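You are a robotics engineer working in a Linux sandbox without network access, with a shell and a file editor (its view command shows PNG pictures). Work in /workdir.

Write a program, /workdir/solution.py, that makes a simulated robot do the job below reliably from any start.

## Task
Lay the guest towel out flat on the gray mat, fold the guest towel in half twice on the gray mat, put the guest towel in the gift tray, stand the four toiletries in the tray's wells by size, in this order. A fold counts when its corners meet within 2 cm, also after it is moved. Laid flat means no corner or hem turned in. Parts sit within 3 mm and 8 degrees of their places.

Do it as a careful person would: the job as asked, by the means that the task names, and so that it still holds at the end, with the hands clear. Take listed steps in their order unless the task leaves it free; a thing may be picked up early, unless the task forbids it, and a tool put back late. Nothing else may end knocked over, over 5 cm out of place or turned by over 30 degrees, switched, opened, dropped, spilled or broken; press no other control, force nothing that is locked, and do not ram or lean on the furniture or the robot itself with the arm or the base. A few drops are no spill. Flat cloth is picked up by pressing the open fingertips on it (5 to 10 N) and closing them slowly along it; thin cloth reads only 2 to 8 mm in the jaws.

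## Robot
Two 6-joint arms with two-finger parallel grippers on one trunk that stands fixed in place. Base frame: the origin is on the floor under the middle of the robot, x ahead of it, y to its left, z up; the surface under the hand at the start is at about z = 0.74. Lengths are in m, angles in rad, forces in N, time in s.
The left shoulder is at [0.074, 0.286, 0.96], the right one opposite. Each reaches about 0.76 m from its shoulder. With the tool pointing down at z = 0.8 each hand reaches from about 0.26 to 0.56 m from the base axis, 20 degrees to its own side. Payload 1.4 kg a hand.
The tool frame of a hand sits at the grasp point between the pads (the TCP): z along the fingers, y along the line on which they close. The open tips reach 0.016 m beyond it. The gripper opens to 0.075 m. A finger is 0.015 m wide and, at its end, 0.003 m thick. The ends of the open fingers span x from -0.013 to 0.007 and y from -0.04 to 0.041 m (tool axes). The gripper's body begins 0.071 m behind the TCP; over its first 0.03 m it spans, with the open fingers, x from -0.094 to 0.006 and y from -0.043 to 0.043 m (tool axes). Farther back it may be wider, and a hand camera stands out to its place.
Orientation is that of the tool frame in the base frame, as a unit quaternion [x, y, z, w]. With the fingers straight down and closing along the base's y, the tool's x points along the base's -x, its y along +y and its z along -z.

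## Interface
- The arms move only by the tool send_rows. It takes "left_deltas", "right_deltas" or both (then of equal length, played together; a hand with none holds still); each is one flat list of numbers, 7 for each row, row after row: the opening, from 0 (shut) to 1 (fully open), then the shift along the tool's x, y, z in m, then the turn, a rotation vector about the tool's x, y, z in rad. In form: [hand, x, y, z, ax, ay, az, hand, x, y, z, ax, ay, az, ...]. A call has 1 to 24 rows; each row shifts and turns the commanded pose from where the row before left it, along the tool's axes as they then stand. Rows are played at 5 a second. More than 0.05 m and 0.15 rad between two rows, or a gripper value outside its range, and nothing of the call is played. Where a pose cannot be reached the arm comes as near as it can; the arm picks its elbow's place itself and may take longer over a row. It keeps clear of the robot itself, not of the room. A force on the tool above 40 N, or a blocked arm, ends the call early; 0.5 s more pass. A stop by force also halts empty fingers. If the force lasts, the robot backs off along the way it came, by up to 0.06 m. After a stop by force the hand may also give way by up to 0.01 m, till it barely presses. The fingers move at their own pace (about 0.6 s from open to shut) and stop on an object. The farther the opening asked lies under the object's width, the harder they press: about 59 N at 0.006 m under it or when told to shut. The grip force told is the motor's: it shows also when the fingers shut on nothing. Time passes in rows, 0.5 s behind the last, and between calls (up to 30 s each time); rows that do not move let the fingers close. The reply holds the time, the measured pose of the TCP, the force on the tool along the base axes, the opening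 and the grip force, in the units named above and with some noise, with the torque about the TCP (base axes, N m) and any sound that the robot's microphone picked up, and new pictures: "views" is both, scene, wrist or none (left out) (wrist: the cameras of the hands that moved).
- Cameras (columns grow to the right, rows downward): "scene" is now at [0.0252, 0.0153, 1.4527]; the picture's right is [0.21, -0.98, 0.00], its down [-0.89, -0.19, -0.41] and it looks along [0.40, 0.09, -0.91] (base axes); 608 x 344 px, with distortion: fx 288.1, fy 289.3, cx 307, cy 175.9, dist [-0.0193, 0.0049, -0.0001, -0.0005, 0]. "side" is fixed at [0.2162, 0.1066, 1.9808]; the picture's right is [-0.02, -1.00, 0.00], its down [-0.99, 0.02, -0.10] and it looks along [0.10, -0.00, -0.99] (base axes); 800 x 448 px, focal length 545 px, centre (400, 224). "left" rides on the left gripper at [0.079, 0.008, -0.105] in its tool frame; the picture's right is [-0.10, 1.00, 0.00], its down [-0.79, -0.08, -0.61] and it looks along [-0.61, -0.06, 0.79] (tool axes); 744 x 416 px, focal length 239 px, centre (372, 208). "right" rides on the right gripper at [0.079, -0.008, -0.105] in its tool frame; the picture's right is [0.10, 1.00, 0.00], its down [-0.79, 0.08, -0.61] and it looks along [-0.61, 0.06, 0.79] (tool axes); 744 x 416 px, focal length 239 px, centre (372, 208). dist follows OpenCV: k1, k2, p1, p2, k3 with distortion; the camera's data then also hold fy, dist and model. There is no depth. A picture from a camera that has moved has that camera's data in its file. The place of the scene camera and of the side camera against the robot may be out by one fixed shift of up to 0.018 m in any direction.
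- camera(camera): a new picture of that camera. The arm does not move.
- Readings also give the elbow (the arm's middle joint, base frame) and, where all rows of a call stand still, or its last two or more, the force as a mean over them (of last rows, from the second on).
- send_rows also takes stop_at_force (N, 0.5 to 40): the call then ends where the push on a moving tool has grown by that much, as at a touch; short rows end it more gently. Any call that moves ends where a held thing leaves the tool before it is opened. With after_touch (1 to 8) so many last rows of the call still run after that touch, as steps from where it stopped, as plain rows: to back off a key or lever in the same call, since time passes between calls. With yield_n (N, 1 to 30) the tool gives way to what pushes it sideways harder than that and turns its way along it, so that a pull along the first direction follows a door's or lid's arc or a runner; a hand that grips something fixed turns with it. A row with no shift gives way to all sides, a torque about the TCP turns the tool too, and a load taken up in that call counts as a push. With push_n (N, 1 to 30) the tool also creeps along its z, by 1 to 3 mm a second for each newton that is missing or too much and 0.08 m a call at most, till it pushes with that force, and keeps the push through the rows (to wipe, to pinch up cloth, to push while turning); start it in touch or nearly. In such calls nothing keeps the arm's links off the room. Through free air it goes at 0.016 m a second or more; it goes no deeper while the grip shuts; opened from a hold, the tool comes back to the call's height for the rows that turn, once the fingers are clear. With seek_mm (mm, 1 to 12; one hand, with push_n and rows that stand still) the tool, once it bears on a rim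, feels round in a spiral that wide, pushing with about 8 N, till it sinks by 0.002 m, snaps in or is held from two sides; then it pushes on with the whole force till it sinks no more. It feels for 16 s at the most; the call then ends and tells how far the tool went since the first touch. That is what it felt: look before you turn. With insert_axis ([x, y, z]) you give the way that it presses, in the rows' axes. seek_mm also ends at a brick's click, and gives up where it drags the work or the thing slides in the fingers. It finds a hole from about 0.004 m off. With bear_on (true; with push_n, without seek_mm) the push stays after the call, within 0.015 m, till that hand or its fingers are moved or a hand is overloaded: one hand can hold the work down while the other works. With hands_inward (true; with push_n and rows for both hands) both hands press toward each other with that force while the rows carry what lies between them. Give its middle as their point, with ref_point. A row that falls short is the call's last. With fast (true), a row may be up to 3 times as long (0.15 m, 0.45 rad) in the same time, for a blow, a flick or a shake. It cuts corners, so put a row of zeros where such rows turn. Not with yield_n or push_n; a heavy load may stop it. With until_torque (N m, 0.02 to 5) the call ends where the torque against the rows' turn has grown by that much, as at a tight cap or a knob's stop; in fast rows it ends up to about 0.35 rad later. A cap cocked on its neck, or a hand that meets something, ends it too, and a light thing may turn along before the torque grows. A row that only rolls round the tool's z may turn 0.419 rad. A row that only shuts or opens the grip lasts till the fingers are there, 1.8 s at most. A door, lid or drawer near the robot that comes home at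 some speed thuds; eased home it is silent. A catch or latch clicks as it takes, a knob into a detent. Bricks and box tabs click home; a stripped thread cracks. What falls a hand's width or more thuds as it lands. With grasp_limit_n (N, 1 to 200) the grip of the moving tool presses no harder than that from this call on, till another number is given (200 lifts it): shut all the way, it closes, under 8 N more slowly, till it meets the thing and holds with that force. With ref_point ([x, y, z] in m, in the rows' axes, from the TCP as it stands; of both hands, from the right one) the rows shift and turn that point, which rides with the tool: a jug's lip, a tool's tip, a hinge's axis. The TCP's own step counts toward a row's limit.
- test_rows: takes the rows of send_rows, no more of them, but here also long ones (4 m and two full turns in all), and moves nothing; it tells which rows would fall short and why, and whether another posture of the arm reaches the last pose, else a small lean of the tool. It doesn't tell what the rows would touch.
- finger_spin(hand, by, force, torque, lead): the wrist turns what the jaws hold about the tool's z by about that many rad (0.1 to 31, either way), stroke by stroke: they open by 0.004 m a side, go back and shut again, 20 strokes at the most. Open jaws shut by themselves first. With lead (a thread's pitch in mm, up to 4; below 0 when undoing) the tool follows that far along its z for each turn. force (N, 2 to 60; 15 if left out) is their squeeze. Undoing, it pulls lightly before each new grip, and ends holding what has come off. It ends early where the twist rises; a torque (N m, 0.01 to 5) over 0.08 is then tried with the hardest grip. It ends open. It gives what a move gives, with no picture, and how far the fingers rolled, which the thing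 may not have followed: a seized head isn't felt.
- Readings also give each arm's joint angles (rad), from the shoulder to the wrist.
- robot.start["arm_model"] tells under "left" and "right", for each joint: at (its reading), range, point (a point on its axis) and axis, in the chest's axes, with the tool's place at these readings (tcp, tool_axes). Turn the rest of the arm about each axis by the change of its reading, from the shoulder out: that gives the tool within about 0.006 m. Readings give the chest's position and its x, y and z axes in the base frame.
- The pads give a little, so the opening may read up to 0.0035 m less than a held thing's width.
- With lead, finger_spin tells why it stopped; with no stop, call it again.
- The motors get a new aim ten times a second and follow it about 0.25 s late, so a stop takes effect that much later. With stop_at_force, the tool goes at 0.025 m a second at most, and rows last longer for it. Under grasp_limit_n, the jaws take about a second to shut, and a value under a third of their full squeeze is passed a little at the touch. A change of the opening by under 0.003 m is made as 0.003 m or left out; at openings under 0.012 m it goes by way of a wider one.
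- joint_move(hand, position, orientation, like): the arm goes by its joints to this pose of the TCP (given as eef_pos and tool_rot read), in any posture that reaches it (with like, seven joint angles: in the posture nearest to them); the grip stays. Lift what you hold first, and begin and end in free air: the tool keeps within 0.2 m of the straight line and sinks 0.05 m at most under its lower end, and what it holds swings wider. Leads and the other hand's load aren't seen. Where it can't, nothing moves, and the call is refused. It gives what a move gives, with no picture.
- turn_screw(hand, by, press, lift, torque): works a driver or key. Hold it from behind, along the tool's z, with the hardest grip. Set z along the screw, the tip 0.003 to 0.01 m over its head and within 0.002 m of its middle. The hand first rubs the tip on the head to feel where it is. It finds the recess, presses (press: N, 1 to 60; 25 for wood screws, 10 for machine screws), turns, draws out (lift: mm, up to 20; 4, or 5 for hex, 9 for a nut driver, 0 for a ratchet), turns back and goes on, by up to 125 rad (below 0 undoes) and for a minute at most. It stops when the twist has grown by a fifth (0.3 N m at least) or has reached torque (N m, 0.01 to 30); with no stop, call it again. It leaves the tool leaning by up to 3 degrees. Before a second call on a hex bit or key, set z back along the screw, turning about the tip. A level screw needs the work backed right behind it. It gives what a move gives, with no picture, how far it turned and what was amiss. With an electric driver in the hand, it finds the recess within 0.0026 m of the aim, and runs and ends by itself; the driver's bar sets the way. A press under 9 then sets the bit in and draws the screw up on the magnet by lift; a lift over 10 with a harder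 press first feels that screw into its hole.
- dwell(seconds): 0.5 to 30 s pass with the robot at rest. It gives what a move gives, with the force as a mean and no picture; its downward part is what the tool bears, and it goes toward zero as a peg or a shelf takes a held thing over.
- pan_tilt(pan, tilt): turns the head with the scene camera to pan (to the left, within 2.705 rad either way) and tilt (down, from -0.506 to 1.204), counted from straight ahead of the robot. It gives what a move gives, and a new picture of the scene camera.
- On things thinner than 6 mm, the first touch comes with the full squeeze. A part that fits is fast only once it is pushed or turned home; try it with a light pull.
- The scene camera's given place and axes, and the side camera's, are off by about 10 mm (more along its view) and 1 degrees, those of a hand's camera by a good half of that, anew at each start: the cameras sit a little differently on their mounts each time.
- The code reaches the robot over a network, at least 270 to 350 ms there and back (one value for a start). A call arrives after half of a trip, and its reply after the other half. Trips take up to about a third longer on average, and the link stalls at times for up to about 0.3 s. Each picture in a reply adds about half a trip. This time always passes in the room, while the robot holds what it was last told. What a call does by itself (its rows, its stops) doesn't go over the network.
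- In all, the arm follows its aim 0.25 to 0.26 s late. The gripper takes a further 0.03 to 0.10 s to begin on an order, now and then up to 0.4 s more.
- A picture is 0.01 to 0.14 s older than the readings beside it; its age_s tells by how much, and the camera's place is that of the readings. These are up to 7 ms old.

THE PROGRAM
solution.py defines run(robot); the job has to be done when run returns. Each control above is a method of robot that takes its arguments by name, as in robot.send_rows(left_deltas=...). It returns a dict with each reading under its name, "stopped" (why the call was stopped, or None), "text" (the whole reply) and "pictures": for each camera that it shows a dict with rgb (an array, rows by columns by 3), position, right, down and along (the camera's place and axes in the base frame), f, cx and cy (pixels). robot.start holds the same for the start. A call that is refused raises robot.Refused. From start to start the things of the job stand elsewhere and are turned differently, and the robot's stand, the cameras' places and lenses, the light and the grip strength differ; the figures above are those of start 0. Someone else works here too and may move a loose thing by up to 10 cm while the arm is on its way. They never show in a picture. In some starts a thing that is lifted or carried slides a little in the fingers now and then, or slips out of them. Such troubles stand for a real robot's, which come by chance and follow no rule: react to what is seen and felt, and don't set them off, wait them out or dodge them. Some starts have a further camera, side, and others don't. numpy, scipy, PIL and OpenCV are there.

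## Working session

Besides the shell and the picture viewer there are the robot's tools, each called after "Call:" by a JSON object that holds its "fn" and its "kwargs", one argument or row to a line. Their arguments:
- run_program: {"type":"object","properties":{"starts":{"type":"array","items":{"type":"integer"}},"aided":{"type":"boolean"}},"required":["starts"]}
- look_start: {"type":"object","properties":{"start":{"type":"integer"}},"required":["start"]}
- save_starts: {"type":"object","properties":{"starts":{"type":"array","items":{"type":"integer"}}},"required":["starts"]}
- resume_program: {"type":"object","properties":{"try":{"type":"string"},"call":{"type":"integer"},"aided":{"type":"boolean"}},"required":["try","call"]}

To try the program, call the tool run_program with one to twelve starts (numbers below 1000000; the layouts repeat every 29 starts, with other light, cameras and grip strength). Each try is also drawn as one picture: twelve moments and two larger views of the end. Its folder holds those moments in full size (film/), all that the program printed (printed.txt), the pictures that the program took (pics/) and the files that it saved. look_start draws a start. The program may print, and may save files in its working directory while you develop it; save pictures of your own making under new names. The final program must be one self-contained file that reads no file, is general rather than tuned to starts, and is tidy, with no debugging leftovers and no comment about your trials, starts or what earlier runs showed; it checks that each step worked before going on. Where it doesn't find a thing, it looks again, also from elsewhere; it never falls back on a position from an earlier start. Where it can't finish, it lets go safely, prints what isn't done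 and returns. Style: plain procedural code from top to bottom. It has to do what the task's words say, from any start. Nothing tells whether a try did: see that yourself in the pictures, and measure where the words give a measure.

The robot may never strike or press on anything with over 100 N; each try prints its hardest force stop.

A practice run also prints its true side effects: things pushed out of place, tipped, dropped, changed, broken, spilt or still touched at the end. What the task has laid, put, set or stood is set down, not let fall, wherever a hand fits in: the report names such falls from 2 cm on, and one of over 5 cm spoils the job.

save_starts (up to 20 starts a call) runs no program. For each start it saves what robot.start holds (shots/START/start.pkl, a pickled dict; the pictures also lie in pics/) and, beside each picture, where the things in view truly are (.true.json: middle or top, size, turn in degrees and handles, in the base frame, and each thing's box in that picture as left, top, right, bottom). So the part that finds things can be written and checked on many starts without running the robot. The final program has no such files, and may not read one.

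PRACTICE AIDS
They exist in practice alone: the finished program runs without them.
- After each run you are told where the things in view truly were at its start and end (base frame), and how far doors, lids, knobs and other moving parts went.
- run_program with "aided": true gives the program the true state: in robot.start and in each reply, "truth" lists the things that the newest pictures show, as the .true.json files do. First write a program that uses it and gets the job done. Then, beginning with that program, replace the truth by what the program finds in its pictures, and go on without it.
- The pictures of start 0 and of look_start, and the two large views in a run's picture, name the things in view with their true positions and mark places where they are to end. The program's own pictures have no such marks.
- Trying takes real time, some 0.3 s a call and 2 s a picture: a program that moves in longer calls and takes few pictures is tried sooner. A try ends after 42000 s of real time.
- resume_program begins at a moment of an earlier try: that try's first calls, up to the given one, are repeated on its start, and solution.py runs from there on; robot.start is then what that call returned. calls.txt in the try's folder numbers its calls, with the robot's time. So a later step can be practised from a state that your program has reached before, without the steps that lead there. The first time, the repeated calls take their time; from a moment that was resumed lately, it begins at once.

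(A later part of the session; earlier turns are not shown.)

```bash
cd /workdir; cat src/g_towel.py src/h_cloth.py
```

```text
# ---------------------------------------------------------------- seeing the towel

LONG, SHORT, CLOTH_TOP = 0.376, 0.258, 0.745


def cloth(view):
    glare = (view["rgb"][..., 2] > 245) * (view["yellow"] < -0.04)
    return ramp(np.maximum(-view["yellow"], 2.6 * view["red"] * glare), 0.12, 0.22) * (view["red"] > -0.05) * ~view["hidden"]


def outline(view, centre, size, cell, z=CLOTH_TOP):
    """The rim of the largest patch of cloth around a place, anticlockwise, and which of its points are really seen."""
    grid = plan_grid(cell, centre - size, centre + size)
    pixels = project(view, at(grid, z))
    mask = grown(grown(sample(cloth(view), pixels) > 0.5, 1), -1)
    rims = cv2.findContours(mask.astype(np.uint8), cv2.RETR_EXTERNAL, cv2.CHAIN_APPROX_NONE)[0]
    rim = max(rims, key=cv2.contourArea)[:, 0, ::-1] if rims else []
    if len(rim) * cell < 0.08:
        return None, None
    blind = sample(view["hidden"], pixels, 1.0) > 0
    blind[[0, -1]] = blind[:, [0, -1]] = True
    points, shown = grid[rim[:, 0], rim[:, 1]], ~grown(blind, 3)[rim[:, 0], rim[:, 1]]
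    run = np.append(0, np.cumsum(length(np.roll(points, -1, 0) - points)))
    even = np.searchsorted(run, np.arange(0, run[-1], 0.002)) % len(points)
    points, shown = points[even], shown[even]
    return (points, shown) if area(points) > 0 else (points[::-1], shown[::-1])


def area(rim):
    return 0.5 * (left_of(rim) * np.roll(rim, -1, 0)).sum()


def tips(rim, shown):
    """The rim's pointed places: where, their angle, and which way the rim runs on from them and back."""
    span = min(16, len(rim) // 5)
    ahead, behind = unit(np.roll(rim, -span, 0) - rim), unit(np.roll(rim, span, 0) - rim)
    angle = np.arctan2((left_of(ahead) * behind).sum(1), (ahead * behind).sum(1)) % (2 * np.pi)
    sharpest = (angle == ndimage.minimum_filter1d(angle, span, mode="wrap")) & (angle < 2.3) & shown
    found = []
    for k in np.nonzero(sharpest)[0]:
        around = np.roll(rim, span + 2 - k, 0)[:2 * span + 5]
        on, back = unit(around[-3:].mean(0) - around[span + 5:span + 8].mean(0)), unit(around[:3].mean(0) - around[span - 3:span].mean(0))
        nose = around[span - 3:span + 8]
        found.append(dict(at=nose[np.argmin(nose @ (on + back))], angle=angle[k], index=k, on=on, back=back))
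    return found


def towel_outline(z=CLOTH_TOP):
    return outline(look("scene"), state["mat"][:2], 0.6, 0.002, z)


def drift(view, rim, spot, size, z=CLOTH_TOP):
    """How far a hand camera sees the cloth around a spot shifted from this rim; None where they don't match."""
    near, shown = outline(view, spot, size + 0.03, 0.0015, z)
    near = [] if near is None else near[shown & (length(near - spot) < size)]
    if len(near) < 15:
        return None
    tree, shift = cKDTree(np.vstack([rim, (rim + np.roll(rim, 1, 0)) / 2])), np.zeros(2)
    for cell, blur in ((0.003, 0.005), (0.0005, 0.003)):
        shifts = shift + plan_grid(cell, [-6 * cell] * 2, [6.5 * cell] * 2).reshape(-1, 2)
        match = np.exp(-0.5 * (tree.query(near - shifts[:, None])[0] / blur) ** 2).mean(1)
        shift = shifts[np.argmax(match - (length(shifts) / 0.05) ** 2)]
    return shift if match.max() > 0.35 else None


def bow(rim, a, b):
    """How far the rim strays from the straight line between two of its points."""
    first, last = (np.argmin(length(rim - p)) for p in (a, b))
    between = np.roll(rim, -first, 0)[:(last - first) % len(rim) + 1]
    return np.abs((between - a) @ left_of(unit(b - a))).max()


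def corners_of(rim):
    """Where the sides of a four-sided rim meet: near left, near right, far right, far left."""
    angle = wrap(np.radians(cv2.minAreaRect(rim.astype(np.float32))[2]), np.pi / 2)
    corners = []
    for k in np.argmax(rim @ ray(angle + np.pi * np.array([0.75, 1.25, 1.75, 0.25])).T, 0):
        around = np.roll(rim, -k, 0)
        sides = [cv2.fitLine(part.astype(np.float32), cv2.DIST_L2, 0, 1e-4, 1e-4)[:, 0] for part in (around[7:35], around[-34:-6])]
        normals = np.array([left_of(side[:2]) for side in sides])
        square = abs(np.linalg.det(normals)) > 0.7
        corners.append(np.linalg.solve(normals, [n @ side[2:] for n, side in zip(normals, sides)]) if square else rim[k])
    return np.array(corners, float)


def unevenness(rim, shown, size):
    """How far the rim is from a rectangle of this size (ahead, sideways); 1 is the limit."""
    corners = corners_of(rim)
    after = np.roll(corners, -1, 0)
    sides = length(after - corners) - np.tile(size[::-1] - 0.007, 2)
    diagonals = length(corners[:2] - corners[2:]) - length(size - 0.007)
    cut = cKDTree(rim).query(corners)[0]
    bows = [bow(rim, a, b) for a, b in zip(corners, after)]
    return np.array([np.abs(sides).max() / 0.015, np.abs(diagonals).max() / 0.018, cut.max() / 0.0088, max(bows) / 0.016, 2.0 * (~shown).any()])


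def corner_near(view, guess, ahead, outward):
    """Where a hand camera sees the corner that points ahead and outward, near a guess; None if it doesn't."""
    rim, shown = outline(view, guess, 0.09, 0.0015)
    if rim is None or not shown.any():
        return None
    a, b = ((rim[shown] - guess) @ np.column_stack([ahead, outward])).T
    tip = np.argmax(a + 0.6 * b)
    hem = a[(np.abs(b - b[tip] + 0.025) < 0.017) & (np.abs(a - a[tip]) < 0.012)]
    side = b[(np.abs(a - a[tip] + 0.017) < 0.01) & (np.abs(b - b[tip]) < 0.01)]
    return guess + ahead * np.median(hem) + outward * np.median(side) if min(len(hem), len(side)) > 3 else None


def width_near(view, spot, ahead, sideways):
    """How wide a hand camera sees the cloth from back to front, in a band that lies sideways of a spot; None if it doesn't."""
    rim, shown = outline(view, spot, 0.15, 0.0015)
    if rim is None:
        return None
    a, b = ((rim[shown] - spot) @ np.column_stack([ahead, sideways])).T
    far, near = (a[(b > 0) & (b < 0.04) & (a * sign > 0)] for sign in (1, -1))
    return np.median(far) - np.median(near) if min(len(far), len(near)) > 3 else None

# ---------------------------------------------------------------- gripping cloth

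DEPTH, INSET, LAYER = 0.026, 0.02, 0.0036
TURNS = np.stack(np.meshgrid(np.linspace(-1, 1, 9), np.arange(-18, 19) * 0.05, [0, 0.2, 0.45]), -1).reshape(-1, 3)


def clamp(edge_at, inward, side, depth=DEPTH, layers=1, play=0.3):
    """A grip on an edge: one fingertip pins the cloth, on this side of the yaw, and the other scoops the edge up."""
    rise = LAYER * layers
    return dict(spot=edge_at + inward * depth, inward=inward, side=side, depth=depth, layers=layers, rise=rise, floor=MAT_TOP,
                yaw=heading(inward) - side * np.pi / 2, tilt=0.0, play=play, kind="clamp", jaw=min(depth + 0.01 + 0.6 * rise, JAW))


def landing(edge_at, inward, side, depth=DEPTH, layers=1, floor=MAT_TOP, play=0.3):
    """A grip as it sets its edge down: only the pinning fingertip touches."""
    return {**clamp(edge_at, inward, side, depth, layers, play), "floor": floor, "kind": "landing"}


def nip(spot, inward, side, jaw, layers, floor=MAT_TOP):
    """A grip from above: both fingertips draw the cloth up into a ridge."""
    return {**clamp(spot, inward, side, 0.0, layers, 0.1), "floor": floor, "kind": "nip", "jaw": jaw}


def clamp_pose(grip, jaw, yaw, tilt, lean):
    """The fingertips' middle and the hand's angles when a grip has closed to this opening."""
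    jaw *= grip["kind"] != "nip"
    cant = {"landing": -0.12, "nip": 0.0, "clamp": np.arcsin(grip["rise"] / max(jaw, 0.008 + 1.1 * grip["rise"]))}[grip["kind"]] - lean
    place = grip["spot"] - grip["side"] * left_of(ray(yaw)) * jaw * np.cos(cant)[..., None] / 2
    height = grip["floor"] + grip["rise"] - jaw * np.sin(cant) / 2 + 0.005 * np.abs(np.sin(tilt))
    return at(place, height), np.stack([yaw, grip["side"] * cant, tilt], -1)


def clamp_step(grip, jaw, shift, rows=1):
    tip, angles = clamp_pose(grip, max(jaw, 0.004 + grip["rise"]), *grip["turn"])
    return tip_step(tip + shift, grip_axes(angles), jaw, rows)


def fit_turn(hand, grip):
    """Choose the yaw, tilt and lean that reach and room allow for a grip; returns their cost."""
    def lack_of(turns):
        lack = 0.0
        for jaw in (grip["jaw"], 0.004 + grip["rise"]):
            tip, angles = clamp_pose(grip, jaw, *turns.T)
            axes = grip_axes(angles)
            pressed = tip - axes[..., 2] * TIP - UP * 0.006
            lack = lack + shortfall(hand, tip, axes, jaw) + np.maximum(0.5 - reach_margin(hand, pressed, axes) / 0.09, 0)
        return lack
    changes = TURNS[(TURNS[:, 2] == 0) | (grip["kind"] == "landing")] * [grip["play"], 1, 1] - [0, grip["tilt"], 0]
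    options = changes + [grip["yaw"], grip["tilt"], 0]
    grip["turn"], cost = cheapest(options, length(changes * [2, 1, 0.8]), lack_of)
    return cost


def holding(hand):
    return state["jaw"][hand] == 0 and grip_width(hand) > 0.0018


def press(hand, force, jaw=None):
    """Let the fingertips sink till they bear on what is under them, and open or close them along it."""
    down = {"insert_axis": (-state["aim"][hand][1][2]).tolist()} if abs(aimed_angles(hand)[2]) > 0.15 else {}
    move({hand: [step(jaw=jaw, rows=9)]}, push_n=force, views=DEV_VIEWS if jaw is not None else None, **down)


def take(hand, grip, rim):
    """Grip the cloth where it lies as the rim tells, with a second try; returns whether the hand holds it."""
    fit_turn(hand, grip)
    for _ in range(2):
        tip, angles = clamp_pose(grip, grip["jaw"], *grip["turn"])
        if not travel({hand: (tip + UP * 0.06, angles)}, JAW, "wrist"):
            return False
        shift = drift(seen(hand), rim, grip["spot"], 0.22 if grip["kind"] == "nip" else 0.06 + 0.015 * grip["layers"], MAT_TOP + 0.004 * grip["layers"])
        log("drift", hand, shift, grip["turn"], grip["spot"])
        if shift is None:
            return False
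        over = clamp_step(grip, grip["jaw"], at(shift, 0.007 + 0.002 * grip["layers"]), 3)
        if not move({hand: [over]}):
            return False
        settle({hand: over[:2]}, 0.002, 2)
        press(hand, 8.0 if grip["kind"] == "nip" else 6.5)
        log("down", hand, fingertip(hand) - tip - at(shift, 0.0), grip_angles(measured(hand)[1]), state["reply"][hand + "_ft_force"])
        if grip["kind"] == "nip":
            press(hand, 8.0, 0.0)
        else:
            sunk = aimed_tip(hand) - tip + at(-0.008 * ray(angles[0]) * np.sin(angles[2]), 0.001 - 0.002 * ramp(length(tip[:2] - arm_base(hand)), 0.22, 0.32))
            move({hand: [clamp_step(grip, jaw, sunk) for jaw in np.arange(grip["jaw"], 0.0085 + grip["rise"], -0.004)]})
            move({hand: [clamp_step(grip, 0.0, sunk + UP * 0.0003 * k) for k in range(4)]}, views=DEV_VIEWS)
        log("closed", hand, fingertip(hand) - clamp_pose(grip, 0.004 + grip["rise"], *grip["turn"])[0] - at(shift, 0.0), grip_width(hand), state["reply"][hand + "_ft_force"])
        if holding(hand):
            grip["spot"] = grip["spot"] + shift
            return True
    return False


def carry(tracks, speed=0.035, views=None):
    """Lead gripping hands along their tracks (fingertip place and wished angles); returns whether they still hold."""
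    moved = move({h: [air_step(h, tip, wish) for tip, wish in track] for h, track in tracks.items()}, speed, views)
    return moved and all(holding(h) for h in tracks)


def hover(grip, back, height, cant):
    """A track's stop over a grip's place, so far toward the cloth's body, with the fingers leaning that way."""
    yaw, tilt, lean = grip["turn"]
    return at(grip["spot"] + grip["inward"] * back, grip["floor"] + height), (yaw, grip["side"] * (cant - 1.5 * lean), tilt)


def laying(grip, hang, drag):
    """The track that brushes hanging cloth down, so that it lies flat behind its edge when that has come to a grip's place."""
    stops = [(hang + drag + 0.01, hang + 0.04, 0.15), (hang + drag - 0.025, hang, 0.25),
             (hang + drag - 0.08, hang - 0.045, 0.3), (0.025, 0.028 + grip["rise"], 0.3)]
    return [hover(grip, *stop) for stop in stops]


def steady_tilt(hand, grip, track_of):
    """Give a grip the tilt that also serves the track that goes with it; returns what the two cost."""
    fit_turn(hand, grip)
    grip["tilt"] = grip["turn"][1]
    for tip, (yaw, cant, _) in track_of(grip):
        grip["tilt"] = eased(hand, tip, (yaw, cant, grip["tilt"]), 0.008)[0][2]
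    cost = fit_turn(hand, grip)
    return cost + 0.5 * abs(grip["turn"][1]) + max(eased(hand, tip, wish, 0.008)[1] for tip, wish in track_of(grip))


def poise(grips, height=0.012):
    """Bring the held edges to rest so high over their places, in the posture in which they are set down."""
    over = {h: clamp_step(grip, 0.0, UP * height, 2) for h, grip in grips.items()}
    move({h: [leg] for h, leg in over.items()})
    settle({h: leg[:2] for h, leg in over.items()})


def set_down(grips, height=0.012, brush=0.0):
    """From their poise: pin the held edges, let them unroll, brush over them so far, and lift the hands off."""
    paths = {}
    for hand, grip in grips.items():
        (aim_p, aim_R), (p, R, _, _) = state["aim"][hand], clamp_step(grip, 0.0, UP * height)
        log("set", hand, measured(hand)[0] - p, grip["spot"], grip["turn"])
        off, twist = aim_p - p - UP * 0.002, aim_R @ R.T
        legs = [clamp_step(grip, 0.0, off, 4)]
        legs += [clamp_step(grip, jaw, off) for jaw in np.linspace(0.008 + grip["rise"], grip["jaw"], 8)]
        legs += [clamp_step(grip, grip["jaw"], off + UP * z, 2) for z in (0.0, 0.015)]
        tip, angles = clamp_pose(grip, grip["jaw"], *grip["turn"])
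        tip = tip + off - at(grip["inward"] * brush, 0.0)
        paths[hand] = [step(p, twist @ R, jaw, rows) for p, R, jaw, rows in legs]
        paths[hand] += [air_step(hand, tip + UP * z, angles, grip["jaw"], rows) for z, rows in ((0.015, 1 + int(brush / 0.01)), (0.03, 2), (0.07, 2))]
    if DEV_VIEWS and state.get("fine"):
        move({h: path[:1] for h, path in paths.items()}, views=DEV_VIEWS); tw("pinned"); log("pin", *[fingertip(h) - at(grips[h]["spot"], MAT_TOP) for h in grips])
        move({h: path[1:10] for h, path in paths.items()}, views=DEV_VIEWS); tw("opened")
        paths = {h: path[10:] for h, path in paths.items()}
    move(paths, views=DEV_VIEWS if state.get("fine") else None)
    if state.get("fine"): tw("lifted")


def let_go():
    """Lower whatever cloth the hands hold onto the mat, and open them."""
    for hand in HANDS:
        tip, angles = aimed_tip(hand), aimed_angles(hand)
        if holding(hand) and tip[2] > 0.8:
            low = at(from_frame([0.08, SIDE[hand] * 0.13], state["place"]), 0.77)
            carry({hand: [(at(low, tip[2]), angles), (low, angles * [1, 0, 0])]})
    for hand in HANDS:
        if state["jaw"][hand] == 0:
            move({hand: [air_step(hand, aimed_tip(hand) + UP * z, aimed_angles(hand), 0.04, 3) for z in (0.0, 0.06)]})


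# ---------------------------------------------------------------- laying the towel flat

def hem_clamp(place, hand):
    return clamp(from_frame([0.0, SIDE[hand] * (LONG / 2 - INSET)], place), ray(place[2]), -1)


def work_place():
    """Where the flat towel lies best for both hands: the middle of its near hem, and the heading across it."""
    mat, options = state["mat"], []
    near = max(0.014 - MAT[0], 0.255 - mat[0])
    for v in np.arange(-0.15, MAT[1] - LONG / 2 - 0.02, 0.01):
        place = np.append(from_frame([near, v], mat), mat[2])
        rim = from_frame(box_points([0, -LONG / 2, 0], [SHORT, LONG / 2, 0], (9, 9, 1))[:, :2], place)
        room = min(box_distance(in_frame(rim, pose), half).min() - rounding for pose, half, rounding, _ in state["solids"].values())
        if room > 0.025 and len(options) < 8:
            far = turned_over(hem_clamp(place, "right"), from_frame([SHORT / 2 + 0.022, -LONG / 2], place), -left_of(ray(mat[2])), INSET + 0.01, DEPTH)
            cost = fit_turn("right", hem_clamp(place, "right")) + fit_turn("right", far)
            cost += fit_turn("left", clamp(from_frame([0.09, -LONG / 2], place), left_of(ray(mat[2])), 1, 0.035, 2, 0.15))
            options.append((cost - 8 * min(room, 0.045) + 2 * v, place))
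    log("place", [(round(float(c), 2), round(float(p[1]), 3)) for c, p in options])
    return min(options, key=lambda option: option[0])[1] if options else None


def corner_clamp(tip, onward, side, inset=INSET):
    """A grip on the hem that runs on from a tip, or on the one that runs back from it."""
    along = tip["on"] if onward else tip["back"]
    return {**clamp(tip["at"] + along * inset, left_of(along) * (1 if onward else -1), side, play=0.45), "inset": inset}


def free_corner(rim, shown):
    """A grip for the left hand on what looks most like a free corner."""
    options = []
    for tip in tips(rim, shown):
        for side in (1, -1):
            grip = corner_clamp(tip, False, side)
            looks = 0.8 * abs(tip["angle"] - 1.57) - 8 * length(tip["at"] - rim.mean(0)) + 3 * tip["at"][0]
            options.append((looks + 0.3 * fit_turn("left", grip) + 0.3 * (side > 0), grip))
    cost, grip = min(options, key=lambda option: option[0], default=(np.inf, None))
    return grip if cost < 1.5 else None


def swing(grip, middle, low):
    """Open the heap by the held corner, which ends within the right hand's reach.

    Low, the corner peels the heap open over its far side; otherwise the towel is hung up and trailed out."""
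    place = state["place"]
    for u in (0.1, 0.075, 0.05, 0.025):
        anchor = np.append(from_frame([u, 0.005 - LONG / 2], place), place[2] + 0.2)
        if fit_turn("right", clamp(from_frame([0.0, INSET], anchor), ray(place[2]), -1)) < 0.75:
            break
    end = landing(from_frame([INSET, 0.0], anchor), left_of(ray(anchor[2])), -grip["side"], play=0.9)
    log("anchor", anchor, fit_turn("left", end), end["turn"])
    start, first = aimed_tip("left")[:2], aimed_angles("left") * [1, 0, 0]
    last = unwound("left", end["spot"], [end["turn"][0], 0, 0])
    if low:
        out, over = middle[0] + 0.09, min(anchor[1], middle[1] - 0.3)
        stops = [((start + [out, start[1] - 0.03]) / 2, 0.075, 0.2), ([out, start[1] - 0.04], 0.1, 0.4),
                 ([out - 0.01, (start[1] + over) / 2 - 0.03], 0.1, 0.6), ([out - 0.04, over], 0.1, 0.8),
                 (from_frame([0.07, 0.01], anchor), 0.07, 1.0)]
    else:
        top = from_frame([0.12, LONG / 2 + 0.06], place)
        stops = [(middle, 0.2, 0.2), ((middle + top) / 2, 0.33, 0.6), (top, 0.35, 1.0)]
        stops += [(top + (end["spot"] - top) * run, z, 1.0) for run, z in ((0.05, 0.33), (0.2, 0.28), (0.5, 0.17), (0.8, 0.07))]
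    track = [(at(xy, CLOTH_TOP + z), first + (last - first) * turned) for xy, z, turned in [(start, 0.035, 0.0)] + stops]
    if not carry({"left": track + [hover(end, 0.01, 0.025, 0.2)]}, 0.03):
        return False
    poise({"left": end})
    set_down({"left": end})
    return True


def hem_pairs(rim, shown):
    """Pairs of the rim's tips, in the rim's order, each with a doubt that they end a long hem."""
    found, pairs = tips(rim, shown), []

    def run(a, b):
        return (b["index"] - a["index"]) % len(rim) * 0.002

    def short_hem(a, b):
        square = max(a["angle"], b["angle"]) < 1.95
        return square and 0.2 < length(b["at"] - a["at"]) < SHORT + 0.01 and 0.225 < run(a, b) < SHORT + 0.028 and bow(rim, a["at"], b["at"]) < 0.03
    for a in found:
        for b in found:
            chord = b["at"] - a["at"]
            if 0.14 < length(chord) < LONG + 0.07 and run(a, b) < 0.5 and not short_hem(a, b):
                beside = any(short_hem(c, a) or short_hem(b, c) for c in found)
                doubt = 4 * sum(max(tip["angle"] - 1.85, 0) for tip in (a, b)) - 0.7 * beside
                doubt += (6 if beside else 20) * max(0.3 - run(a, b), 0) + 12 * max(run(a, b) - 0.41, 0) + 15 * max(length(chord) - LONG, 0)
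                doubt += 4 * (1 - max(a["on"] @ unit(chord), -b["back"] @ unit(chord)))
                doubt += sum(2 * max(2 - c["angle"], 0) for c in found if 0 < run(a, c) < run(a, b))
                pairs.append((doubt, a, b))
    return sorted(pairs, key=lambda pair: pair[0])


def long_hem(rim, shown, far_doubt):
    """Grips for both hands on what looks like the corners of a long hem, or None."""
    pairs = [(doubt + far_doubt * (b["at"][1] > a["at"][1]), a, b) for doubt, a, b in hem_pairs(rim, shown)]
    for doubt, a, b in sorted(pairs, key=lambda pair: pair[0])[:4]:
        near = b["at"][1] < a["at"][1]
        clean = bow(rim, a["at"], b["at"]) < 0.025 and length(a["at"] - b["at"]) > LONG - 0.04
        grips = {}
        for hand, tip in (("right", b if near else a), ("left", a if near else b)):
            inset = 0.045 if clean and (tip["angle"] < 1.62 or hand == "right") else INSET
            grips[hand] = corner_clamp(tip, tip is a, -1 if near else 1, inset)
        cost = sum(fit_turn(h, grip) for h, grip in grips.items())
        log("pair", true_pair(a["at"], b["at"]), round(doubt, 2), round(cost, 2), length(a["at"] - b["at"]), [g["inset"] for g in grips.values()], a["angle"], b["angle"])
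        if doubt < 1.5 and cost < 10 and length(grips["left"]["spot"] - grips["right"]["spot"]) > 0.16:
            return grips
    return None


def spread(held):
    """With a long hem in both hands: hang the towel, and lay it down toward the robot."""
    place, hang, lifts = state["place"], SHORT - DEPTH, {}
    sideways = {h: SIDE[h] * (LONG / 2 - grip["inset"] - 0.001) for h, grip in held.items()}
    for hand, grip in held.items():
        start, first = aimed_tip(hand), aimed_angles(hand) * [1, 0, 1]
        top, wish = from_frame([0.1, sideways[hand] - SIDE[hand] * 0.004], place), np.array([place[2] + np.pi / 2, 0, first[2]])
        lifts[hand] = [(at(start[:2] + (top - start[:2]) * run - grip["inward"] * back, MAT_TOP + z), first + (wish - first) * run)
                       for run, back, z in ((0.0, 0.01, 0.025), (0.4, 0.035, 0.07), (0.8, 0.02, 0.18), (1, 0.0, 0.29))]
    if not carry(lifts, 0.035, DEV_SCENE):
        return False
    tw("hung1")
    lacking = sideways["left"] - sideways["right"] - length(fingertip("left") - fingertip("right"))
    sideways["left"] -= lacking * (lacking > 0.016)
    grips = {h: landing(from_frame([0.0, sideways[h]], place), ray(place[2]), -1) for h in HANDS}
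    for drag in (0.05, 0.035, 0.02, 0.005):
        costs = [steady_tilt(h, grip, lambda grip: laying(grip, hang, drag)) for h, grip in grips.items()]
        if max(costs) < 10:
            break
    log("spread", lacking, drag, costs, [g["turn"] for g in grips.values()])
    tracks = {h: laying(grip, hang, drag) for h, grip in grips.items()}
    if not carry({h: [((aimed_tip(h) + top) / 2, wish), (top, wish)] for h, ((top, wish), *_) in tracks.items()}, 0.035):
        return False
    move({h: [step(rows=3)] for h in HANDS})
    if not carry(tracks, 0.028):
        return False
    poise(grips)
    set_down(grips)
    return True


def lay_flat():
    """Open the towel out until it lies flat; returns its rim, or None."""
    spreads = swings = 0
    for _ in range(14):
        park(HANDS)
        rim, shown = towel_outline()
        if rim is None:
            continue
        tw("look")
        uneven = unevenness(rim, shown, np.array([SHORT, LONG]))
        log("uneven", uneven)
        if uneven.max() < 1:
            return rim
        if dev_late(): return None
        grips = long_hem(rim, shown, 1.2 if swings == 1 and not spreads else 0.5) if swings and spreads < 3 else None
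        if grips:
            done = all(take(h, grip, rim) for h, grip in grips.items()) and spread(grips)
            spreads += 1
        else:
            grip = free_corner(rim, shown)
            done = grip and take("left", grip, rim) and swing(grip, rim.mean(0), not swings)
            spreads, swings = 0, swings + bool(done)
        if not done:
            log("MISS")
            let_go()
    return None
```

```bash
cd /workdir; cat src/i_fold.py src/l_main.py src/dev.py src/x11.py src/x10.py
```

```text
# ---------------------------------------------------------------- folding

POISE, GLIDE, HANG = 0.028, 0.011, LONG / 2 - 0.06


def turned_over(grip, corner, outward, inset, flap):
    """The grip as it lays its edge, turned over, on a corner that lies below; so much cloth unrolls from the fingers."""
    end = landing(corner - outward * inset, -grip["inward"], -grip["side"], flap, grip["layers"], MAT_TOP + grip["rise"])
    return {**end, "tilt": grip["tilt"], "jaw": grip["jaw"] + 0.015, "corner": corner, "outward": outward}


def follow_corners(ends, limit):
    """Shift the edges' places with the corners below them, as the hand cameras have just seen these."""
    for hand, end in ends.items():
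        corner = corner_near(seen(hand), end["corner"], -end["inward"], end["outward"])
        log("far", hand, end["corner"], corner, width_near(seen(hand), fingertip(hand)[:2] - end["inward"] * 0.01, -end["inward"], -end["outward"]), (fingertip(hand)[:2] - (end["corner"] if corner is None else corner)) @ end["inward"], fingertip(hand)[2] - MAT_TOP)
        if corner is not None and length(corner - end["corner"]) < limit:
            end.update(spot=end["spot"] + corner - end["corner"], corner=corner)
    tw("hover")


def lay_on(ends, stops, brush):
    """Line the held edges up with the corners below while the layers still slide on each other, then set them straight down."""
    follow_corners(ends, 0.05)
    for hand, end in ends.items():
        fit_turn(hand, end)
    for stop in stops:
        if not carry({h: [hover(end, *stop)] * 3 for h, end in ends.items()}, 0.015, "wrist"):
            return False
        follow_corners(ends, 0.018)
    move({h: [clamp_step(end, 0.0, UP * POISE, 3)] for h, end in ends.items()})
    for k in range(4):
        goals = {h: clamp_step(end, 0.0, UP * POISE)[:2] for h, end in ends.items()}
        off = {h: goal for h, goal in goals.items() if not k or length(goal[0] - measured(h)[0]) > 0.003}
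        if not off or not correct(off, "wrist"):
            break
        follow_corners({h: ends[h] for h in off}, 0.018)
    set_down(ends, POISE, brush)
    return True


def first_fold(rim):
    """Lift the near hem, which draws the far one within reach, and lay it on that.

    The upper layer is laid a little to the left: it will be the inner one of the second fold, and has less far to go."""
    near_left, near_right, far_right, far_left = corners_of(rim)
    along = unit(near_left - near_right)
    ahead, grips, ends = -left_of(along), {}, {}

    def track_of(grip):
        return [hover(grip, *stop) for stop in ((0.0, 0.03, 0.3), (-0.02, 0.15, 0.2), (0.0, 0.11, 0.0), (0.04, 0.075, -0.3))]
    for hand, corner in (("right", near_right), ("left", near_left)):
        grips[hand] = clamp(corner - SIDE[hand] * along * INSET, ahead, -1, play=0.15)
        steady_tilt(hand, grips[hand], track_of)
    if not all(take(h, grip, rim) for h, grip in grips.items()):
        return False
    if not carry({h: track_of(grip) + track_of(grip)[-1:] for h, grip in grips.items()}, 0.025, "wrist"):
        return False
    for hand, grip in grips.items():
        outward = SIDE[hand] * along
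        ends[hand] = turned_over(grip, grip["spot"] + ahead * 0.135 + outward * INSET, outward, INSET - 0.003 - SIDE[hand] * V["glide"], 0.038)
    return lay_on(ends, ((0.034, 0.042, 0.3), (0.006, 0.058, 0.1)), 0.035)


def second_fold(rim):
    """Lay the strip's right end on its left one."""
    near_left, near_right, far_right, far_left = corners_of(rim)
    along = unit(far_left - far_right)
    grip = clamp(far_right + unit(near_right - far_right) * V["from2"], along, 1, V["depth2"], 2, play=0.15)
    span = length(far_left - far_right) - grip["depth"]

    def track_of(grip):
        return [hover(grip, *stop) for stop in ((0.012, 0.035, 0.5), (0.06, 0.045, 0.4), (0.45 * span, 0.06, 0.0), (span - 0.095, 0.06, -0.35))]
    log("fold2", steady_tilt("left", grip, track_of))
    if not take("left", grip, rim) or not carry({"left": track_of(grip) + track_of(grip)[-1:]}, 0.025, "wrist"):
        return False
    end = turned_over(grip, far_left, -left_of(along), V["from2"] - 0.003, grip["depth"] + 0.02)
    return lay_on({"left": end}, ((0.004, 0.06, 0.1),), 0.05)


def into_tray(grip, middle):
    """The grip as it sets the folded towel down in the middle of the tray's compartment, and what that costs."""
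    from_middle = in_frame(grip["spot"] - grip["inward"] * grip["depth"], np.append(middle, heading(grip["inward"])))
    options = []
    for lie in state["tray"][2] + np.array([0.5, -0.5]) * np.pi:
        edge_at = from_frame(from_middle, np.append(from_frame(COMPARTMENT, state["tray"]), lie))
        end = landing(edge_at, ray(lie), grip["side"], grip["depth"], grip["layers"], FLOOR, 0.1)
        roll = abs(wrap(end["yaw"] - bearing("left", edge_at)))
        options.append((steady_tilt("left", end, lambda end: laying(end, HANG, V["drag"])) + 0.3 * roll, end))
    log("into", [(round(c, 2), l["turn"], l["spot"]) for c, l in options])
    return min(options, key=lambda option: option[0])[::-1]


def carry_to_tray(rim):
    """Hang the folded towel up by its last fold, which leaves its corners as they are, and lay it into the tray."""
    corners = near_left, near_right, far_right, far_left = corners_of(rim)
    grip = clamp((far_right + near_right) / 2, unit(far_left + near_left - far_right - near_right), 1, V["depth3"], 4, play=0.15)
    end, cost = into_tray(grip, corners.mean(0))
    if not take("left", grip, rim):
        return False
    tw("nipped")
    high = max(solid[3] for solid in state["solids"].values()) + HANG + 0.04
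    lift = [hover(grip, *stop) for stop in ((0.005, 0.04, 0.6), (0.04, 0.1, 0.4), (0.09, 0.16, 0.2), (0.11, high - MAT_TOP, 0.0))]
    if not carry({"left": lift}, 0.03, DEV_BOTH):
        return False
    tw("lifted4")
    track = laying(end, HANG, V["drag"])
    (top, wish), first = track[0], aimed_angles("left")
    places = sweep("left", aimed_tip("left"), at(top, high), 4)
    if not carry({"left": [(place, first + (unwound("left", top, wish) - first) * k / 4) for k, place in enumerate(places)]}, 0.04):
        return False
    if not carry({"left": track[:1] * 4}, 0.03, DEV_BOTH):
        return False
    tw("over4")
    if not carry({"left": track}, 0.022):
        return False
    poise({"left": end})
    set_down({"left": end})
    return True


# ---------------------------------------------------------------- the job

def look_around():
    """Learn how the robot stands, and where mat, tray, board and toiletries are; returns whether all of them showed."""
    if not any(survey() and state["tray"] is not None for _ in range(3)):
        return False
    note_tray(state["tray"])
    for view in other_views():
        board = find_board(view, state["tray"])
        if board is not None:
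            state["solids"]["board"] = board, BOARD_HALF, 0.0, BOARD_TOP
            break
    take_stock(set())
    return True

# ---- DEV
import os, pickle, time as _time
np.set_printoptions(precision=4,suppress=True,linewidth=200)
def startno(): return int(os.getcwd().split('start')[-1].split('_')[0])
def log(*a):
    with open('log.txt','a') as f: print(f"[{state['reply']['time_s']:.0f}]" if state else '',*a,file=f)
class Spy:
    def __init__(s,robot):
        os.makedirs('pics',exist_ok=True); s.r=robot; s.start=robot.start; s.Refused=robot.Refused; s.seen=set(os.listdir('pics')); s.n=0; s.t0=_time.time(); s.truth=robot.start.get('truth'); s.known={}; s.note(s.truth)
        s.rec('start',{},robot.start,sorted(f for f in s.seen if f.endswith('png')))
    def note(s,t):
        for th in (t if isinstance(t,list) else t['things']) if t else []:
            if 'centre' in th: s.known[th['name']]=th
    def rec(s,name,kw,r,files):
        d={k:v for k,v in r.items() if k!='pictures'}
        d['pictures']={c:{k:v for k,v in p.items() if k!='rgb'} for c,p in (r.get('pictures') or {}).items()}
        with open('trace.pkl','ab') as f: pickle.dump(dict(n=s.n,call=name,kw=kw,reply=d,files=files,real=_time.time()-s.t0,aim=dict(state.get('aim',{})),mount=dict(state.get('mount',{})),st={k:state.get(k) for k in ('error','head','cast','mat','mount','tray','solids','things')}),f)
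    def __getattr__(s,name):
        fn=getattr(s.r,name)
        def call(**kw):
            r=fn(**kw); s.n+=1
            now=set(os.listdir('pics')); files=sorted(f for f in now-s.seen if f.endswith('png')); s.seen=now
            s.rec(name,kw,r,files)
            if r.get('truth'): s.truth=r['truth']; s.note(s.truth)
            hs=[h for h in HANDS if h+'_deltas' in kw]
            with open('log.txt','a') as f:
                print(f"  #{s.n} t={r.get('time_s')} real={_time.time()-s.t0:.0f} {name}",{k:(len(v)//7 if 'deltas' in k else v) for k,v in kw.items()},
                  *[f"{h[0]} {r[h+'_eef_pos']} F{r[h+'_ft_force']} w{r[h+'_grip_width']} g{r[h+'_finger_force']}" for h in hs if h+'_eef_pos' in r],(r.get('stopped') or '')[:90],['NOTE '+l[:170] for l in r['text'].split('\n') if 'out of reach' in l or 'leant' in l or 'sound' in l or 'thud' in l] or '',files,file=f)
            return r
        return call
def true_thing(name): return state['robot'].known.get(name)
def tw(tag=''):
    T=true_thing('guest towel')
    if T is None: log(tag,'no towel'); return state.get('T')
    c=np.array(T['own_corners']); state['T']=c
    log(tag,'TOWEL',c.tolist(),'open',T['lies_open'],'top',T['top_z'],'edges',np.round(np.linalg.norm(c-np.roll(c,-1,0),axis=1),3),'diag',np.round(np.linalg.norm(c[:2]-c[2:],axis=1),3))
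    return c
def truth_solids():
    t,b=true_thing('gift tray'),true_thing('black prep board')
    if t: state['tray']=np.array([*t['centre'][:2],np.radians(t['yaw'])]); state['solids'].update(tray_solids(state['tray']))
    state['solids']['board']=(np.array([*b['centre'][:2],np.radians(b['yaw']+90)]) if b else state['mat']+[-0.01,-0.28,0],BOARD_HALF,0,BOARD_TOP)
    for k in ['hand cream pot','bath salts tube','rose oil vial','balm stick']:
        t=true_thing(k)
        if t: state['solids'][k]=(np.array([*t['centre'][:2],0]),np.zeros(2),max(t['size'][:2])/2,t['foot_top_z'][1])
def next_job():
    import json,fcntl
    with open('/workdir/tmp/queue.json','r+') as f:
        fcntl.flock(f,fcntl.LOCK_EX); q=json.load(f); job=q.pop(0); f.seek(0); f.truncate(); json.dump(q,f)
    return job
def restore(run):
    t=state['reply']['time_s']; tr=[]
    with open(f'/workdir/runs/{run}/trace.pkl','rb') as f:
        while True:
            try: tr.append(pickle.load(f))
            except EOFError: break
    k=min(range(len(tr)-1),key=lambda k:abs((tr[k]['reply'].get('time_s') or -9)-t))
    state.update({a:b for a,b in tr[k+1]['st'].items() if b is not None}); state['aim']=tr[k+1]['aim']
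    state['sent']={h:reading_for(h,*state['aim'][h]) for h in HANDS}
    state['jaw']={h:(0.0 if grip_width(h)<0.015 else min(grip_width(h),JAW)) for h in HANDS}
    for e in tr[:k+1]: state['robot'].note(e['reply'].get('truth'))
    log('restored',run,tr[k]['n'],t,tr[k]['reply']['time_s'])
def play(legs,**k):
    return move({h:[l[h] for l in legs] for h in legs[0]},**k)
NAMES={'pot':'hand cream pot','tube':'bath salts tube','vial':'rose oil vial','balm':'balm stick'}
def off_truth(name,foot,axes):
    t=true_thing(NAMES[name])
    return 'no truth' if t is None else f"off {np.round((foot+axes[:,2]*TOILETRIES[name][4]/2-t['centre'])*1000,1)} tilt {np.degrees(np.arccos(min(axes[2,2],1))):.0f}/{t['tilt']}"
def truth_in_well(name):
    t,y=true_thing(NAMES[name]),true_thing('gift tray')
    if t is None or y is None: return 'no truth'
    return f"TRUE {np.round((t['centre'][:2]-from_frame([WELL_LINE,WELLS[name][0]],np.array([*y['centre'][:2],np.radians(y['yaw'])])))*1000,1)} z {t['foot_top_z'][0]} tilt {t['tilt']}"
def true_pair(a,b):
    if state.get('T') is None: return '??'
    return ''.join('ABCD'[d.argmin()] if d.min()<0.02 else '-' for d in [length(state['T'][:,:2]-p) for p in (a,b)])
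def dev_late(): return state['reply']['time_s']>state.get('late',1e9)

DEV_VIEWS,DEV_SCENE,DEV_BOTH='wrist',None,'both'
def run(robot):
    global V,DEV_VIEWS
    n=startno(); robot=Spy(robot); begin(robot); v=n//29%12; state['late']=300
    V=dict(glide=(0.011,0.006,0.015)[v%3],from2=(0.04,0.03)[v//3%2],depth2=0.035,depth3=(0.055,0.045)[v//6],drag=(0.01,0.03)[v%2]); log(V)
    if 'fake' in os.getcwd(): survey(); truth_solids()
    else: log('survey',look_around(),state.get('mat'),state.get('tray'),true_thing('gift tray'),state['solids'].get('board'),true_thing('black prep board'))
    state['place']=work_place(); log('place',state['place'])
    rim=lay_flat()
    if rim is None: return
    log('FLAT'); state['fine']=True
    if not first_fold(rim): return log('MISS')
    park(HANDS); rim,shown=towel_outline(0.749); c=tw('fold1'); log('uneven',unevenness(rim,shown,np.array([SHORT/2,LONG])),corners_of(rim))
    if not second_fold(rim): return log('MISS')
    park(HANDS); rim,shown=towel_outline(0.757); c=tw('fold2'); log('uneven',unevenness(rim,shown,np.array([SHORT/2,LONG/2])),corners_of(rim))
    if 'fake' not in os.getcwd(): take_stock(set())
    if not carry_to_tray(rim): return log('MISS')
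    park(HANDS); rim,shown=towel_outline(0.772); c=tw('after tray'); log('uneven',unevenness(rim,shown,np.array([SHORT/2,LONG/2])),in_frame(corners_of(rim),state['tray'])-COMPARTMENT,true_thing('guest towel'),true_thing('gift tray'))
    if 'fake' in os.getcwd(): return
    state['late']=470; state['fine']=False; DEV_VIEWS=None
    state['solids']['towel']=None; note_tray(state['tray'])
    log('left',stand_toiletries()); park(HANDS); look('scene'); tw('after all')

DEV_VIEWS,DEV_SCENE,DEV_BOTH='wrist',None,'both'
def pat(goals,floor):
    wishes={h:aimed_angles(h)*[1,0,1] for h in goals}
    move({h:[air_step(h,at(xy,floor+0.05),wishes[h],0.004,2),air_step(h,at(xy,floor+0.012),wishes[h],0.004,3)] for h,xy in goals.items()})
    for h in goals: press(h,6.5); log('pat',h,fingertip(h),goals[h])
    move({h:[air_step(h,aimed_tip(h)+UP*0.06,wishes[h],0.04,3),step()] for h in goals},views='wrist'); tw('patted')
def frame(rim):
    nl,nr,fr,fl=corners_of(rim); along=unit(fl+nl-fr-nr); return np.array([nl,nr,fr,fl]),along,-left_of(along)
def push(rim,how):
    corners,along,out=frame(rim); c=state['T'][:,:2]
    d=unit(along+out) if how=='v' else along; s=c@d; side=left_of(d)
    lat=(c@side).mean()+(0 if how=='v' else 0.025); jaw=0.024 if how=='v' else 0.03
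    lead=-0.005 if how=='v' else 0.007
    a,b=d*(s.max()+lead+0.014)+side*lat,d*(max(s.min(),s.max()-0.03)+lead-0.008)+side*lat
    wish=(heading(d),0,0)
    travel({'left':(at(a,MAT_TOP+0.04),wish)},jaw)
    leg=air_step('left',at(a,MAT_TOP+0.008),wish,jaw,3); move({'left':[leg]}); settle({'left':leg[:2]}); press('left',6.5)
    p=state['aim']['left'][0]; log('push down',fingertip('left')-at(a,MAT_TOP))
    move({'left':[step(p+at(b-a,-0.001)),step(rows=2)]},0.005,'wrist'); log('pushed',fingertip('left')-at(b,MAT_TOP)); tw('pushed')
    move({'left':[step(p+at(b-a+d*0.012,0.004),rows=2),step(p+at(b-a+d*0.012,0.06),rows=2)]})
    return True
def scoop(rim):
    corners,along,out=frame(rim); c=state['T'][:,:2]; s=c@along
    edge_at=along*s.max()+out*((c@out).mean()-0.025)
    grip=clamp(edge_at,-along,-1,0.065,4,play=0.15); fit_turn('left',grip)
    tip,angles=clamp_pose(grip,grip['jaw'],*grip['turn']); travel({'left':(tip+UP*0.06,angles)},JAW)
    over=clamp_step(grip,grip['jaw'],UP*0.015,3); move({'left':[over]}); settle({'left':over[:2]}); press('left',6.5)
    sunk=aimed_tip('left')-tip; last=0.065-min(np.ptp(s),0.025)-0.004
    move({'left':[clamp_step(grip,j,sunk) for j in np.linspace(grip['jaw'],last,7)]+[step(rows=2)]},views='wrist'); tw('pushed')
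    move({'left':[clamp_step(grip,JAW,sunk,3),clamp_step(grip,JAW,sunk+UP*0.06,3)]})
    return True
def beam(rim,d):
    corners,along,out=frame(rim)
    grip=nip((corners[0]+corners[3])/2-along*d+out*0.005,out,-1,JAW,4)
    if not take('left',grip,rim): return False
    tw('nipped')
    if not carry({'left':[hover(grip,0,z,0) for z in (0.05,0.12,0.12)]},0.02,'both'): return False
    tw('lifted4'); log('hull',true_thing('guest towel')['corners'])
    if not carry({'left':[hover(grip,0,0.04,0)]},0.015): return False
    set_down({'left':grip}); return True
def hang_carry(rim,how):
    corners,along,out=frame(rim); inward=-along
    grip=nip(corners[3]-out*0.045+inward*0.045,inward,-1,JAW,4)
    if how=='crease': inward=along; grip=clamp((corners[1]+corners[2])/2,inward,1,0.055,4,play=0.15)
    hang=LONG/2-0.06; end=dict(grip) if how=='nip' else landing(grip['spot']-inward*grip['depth'],inward,1,grip['depth'],4,MAT_TOP,0.1)
    steady_tilt('left',end,lambda g:laying(g,hang,0.01))
    if not take('left',grip,rim): return False
    tw('nipped'); lean=0.3 if how=='nip' else 0.6
    if not carry({'left':[hover(grip,*s) for s in ((0.005,0.04,lean),(0.04,0.1,0.7*lean),(0.09,0.16,0.2),(0.11,0.2,0.0))]},0.03,'wrist'): return False
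    tw('lifted4'); track=laying(end,hang,0.01)
    if not carry({'left':track[:1]*4},0.03) or not carry({'left':track},0.022): return False
    set_down({'left':end}); return True
OPS={'v':lambda r:push(r,'v'),'flat':lambda r:push(r,'flat'),'scoop':scoop,'b5':lambda r:beam(r,0.05),'b7':lambda r:beam(r,0.07),'b9':lambda r:beam(r,0.09),
     'nip':lambda r:hang_carry(r,'nip'),'crease':lambda r:hang_carry(r,'crease')}
def run(robot):
    global V
    n=startno(); robot=Spy(robot); begin(robot); v=n//29%12; state['late']=200
    g=[(0,0),(0.012,0.012),(0.022,0.008)][v%3]
    V=dict(glide=dict(right=g[0],left=g[1]),from2=(0.04,0.06)[v//3%2],depth2=(0.035,0.026)[v//6],
           ops=[('v','b5','flat','b9','nip'),('flat','b9','v','crease','b5'),('scoop','b7','v','nip','flat'),('b5','v','b7','scoop','crease')][v%4]); log(V)
    if 'fake' in os.getcwd(): survey(); truth_solids()
    else: log('survey',look_around(),state.get('mat'),state.get('tray'),true_thing('gift tray'),state['solids'].get('board'),true_thing('black prep board'))
    state['place']=work_place(); log('place',state['place'])
    rim=lay_flat()
    if rim is None: return
    log('FLAT'); state['fine']=True
    if not first_fold(rim): return log('MISS')
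    c=state['T']; y=np.argsort(c[:,1]); tops={'right':c[y[:2]][c[y[:2],2].argmax()],'left':c[y[2:]][c[y[2:],2].argmax()]}
    pat({h:tops[h][:2]+[-0.01,-0.012*SIDE[h]] for h in HANDS},MAT_TOP+0.007)
    park(HANDS); rim,shown=towel_outline(0.749); c=tw('fold1'); log('uneven',unevenness(rim,shown,np.array([SHORT/2,LONG])),corners_of(rim))
    if state['reply']['time_s']>290: return
    if not second_fold(rim): return log('MISS')
    c=state['T']; pat({'left':c[c[:,2].argmax(),:2]-0.012},MAT_TOP+0.014)
    park(HANDS); rim,shown=towel_outline(0.757); c=tw('fold2'); log('uneven',unevenness(rim,shown,np.array([SHORT/2,LONG/2])),corners_of(rim))
    for how in V['ops']:
        if state['reply']['time_s']>345 or np.ptp(c[:,:2],axis=0).max()>0.07 and 'fake' not in os.getcwd(): return
        log('op',how)
        if not OPS[how](rim): log('MISS'); let_go()
        park(HANDS); rim,shown=towel_outline(0.757); c=tw('after '+how)
```

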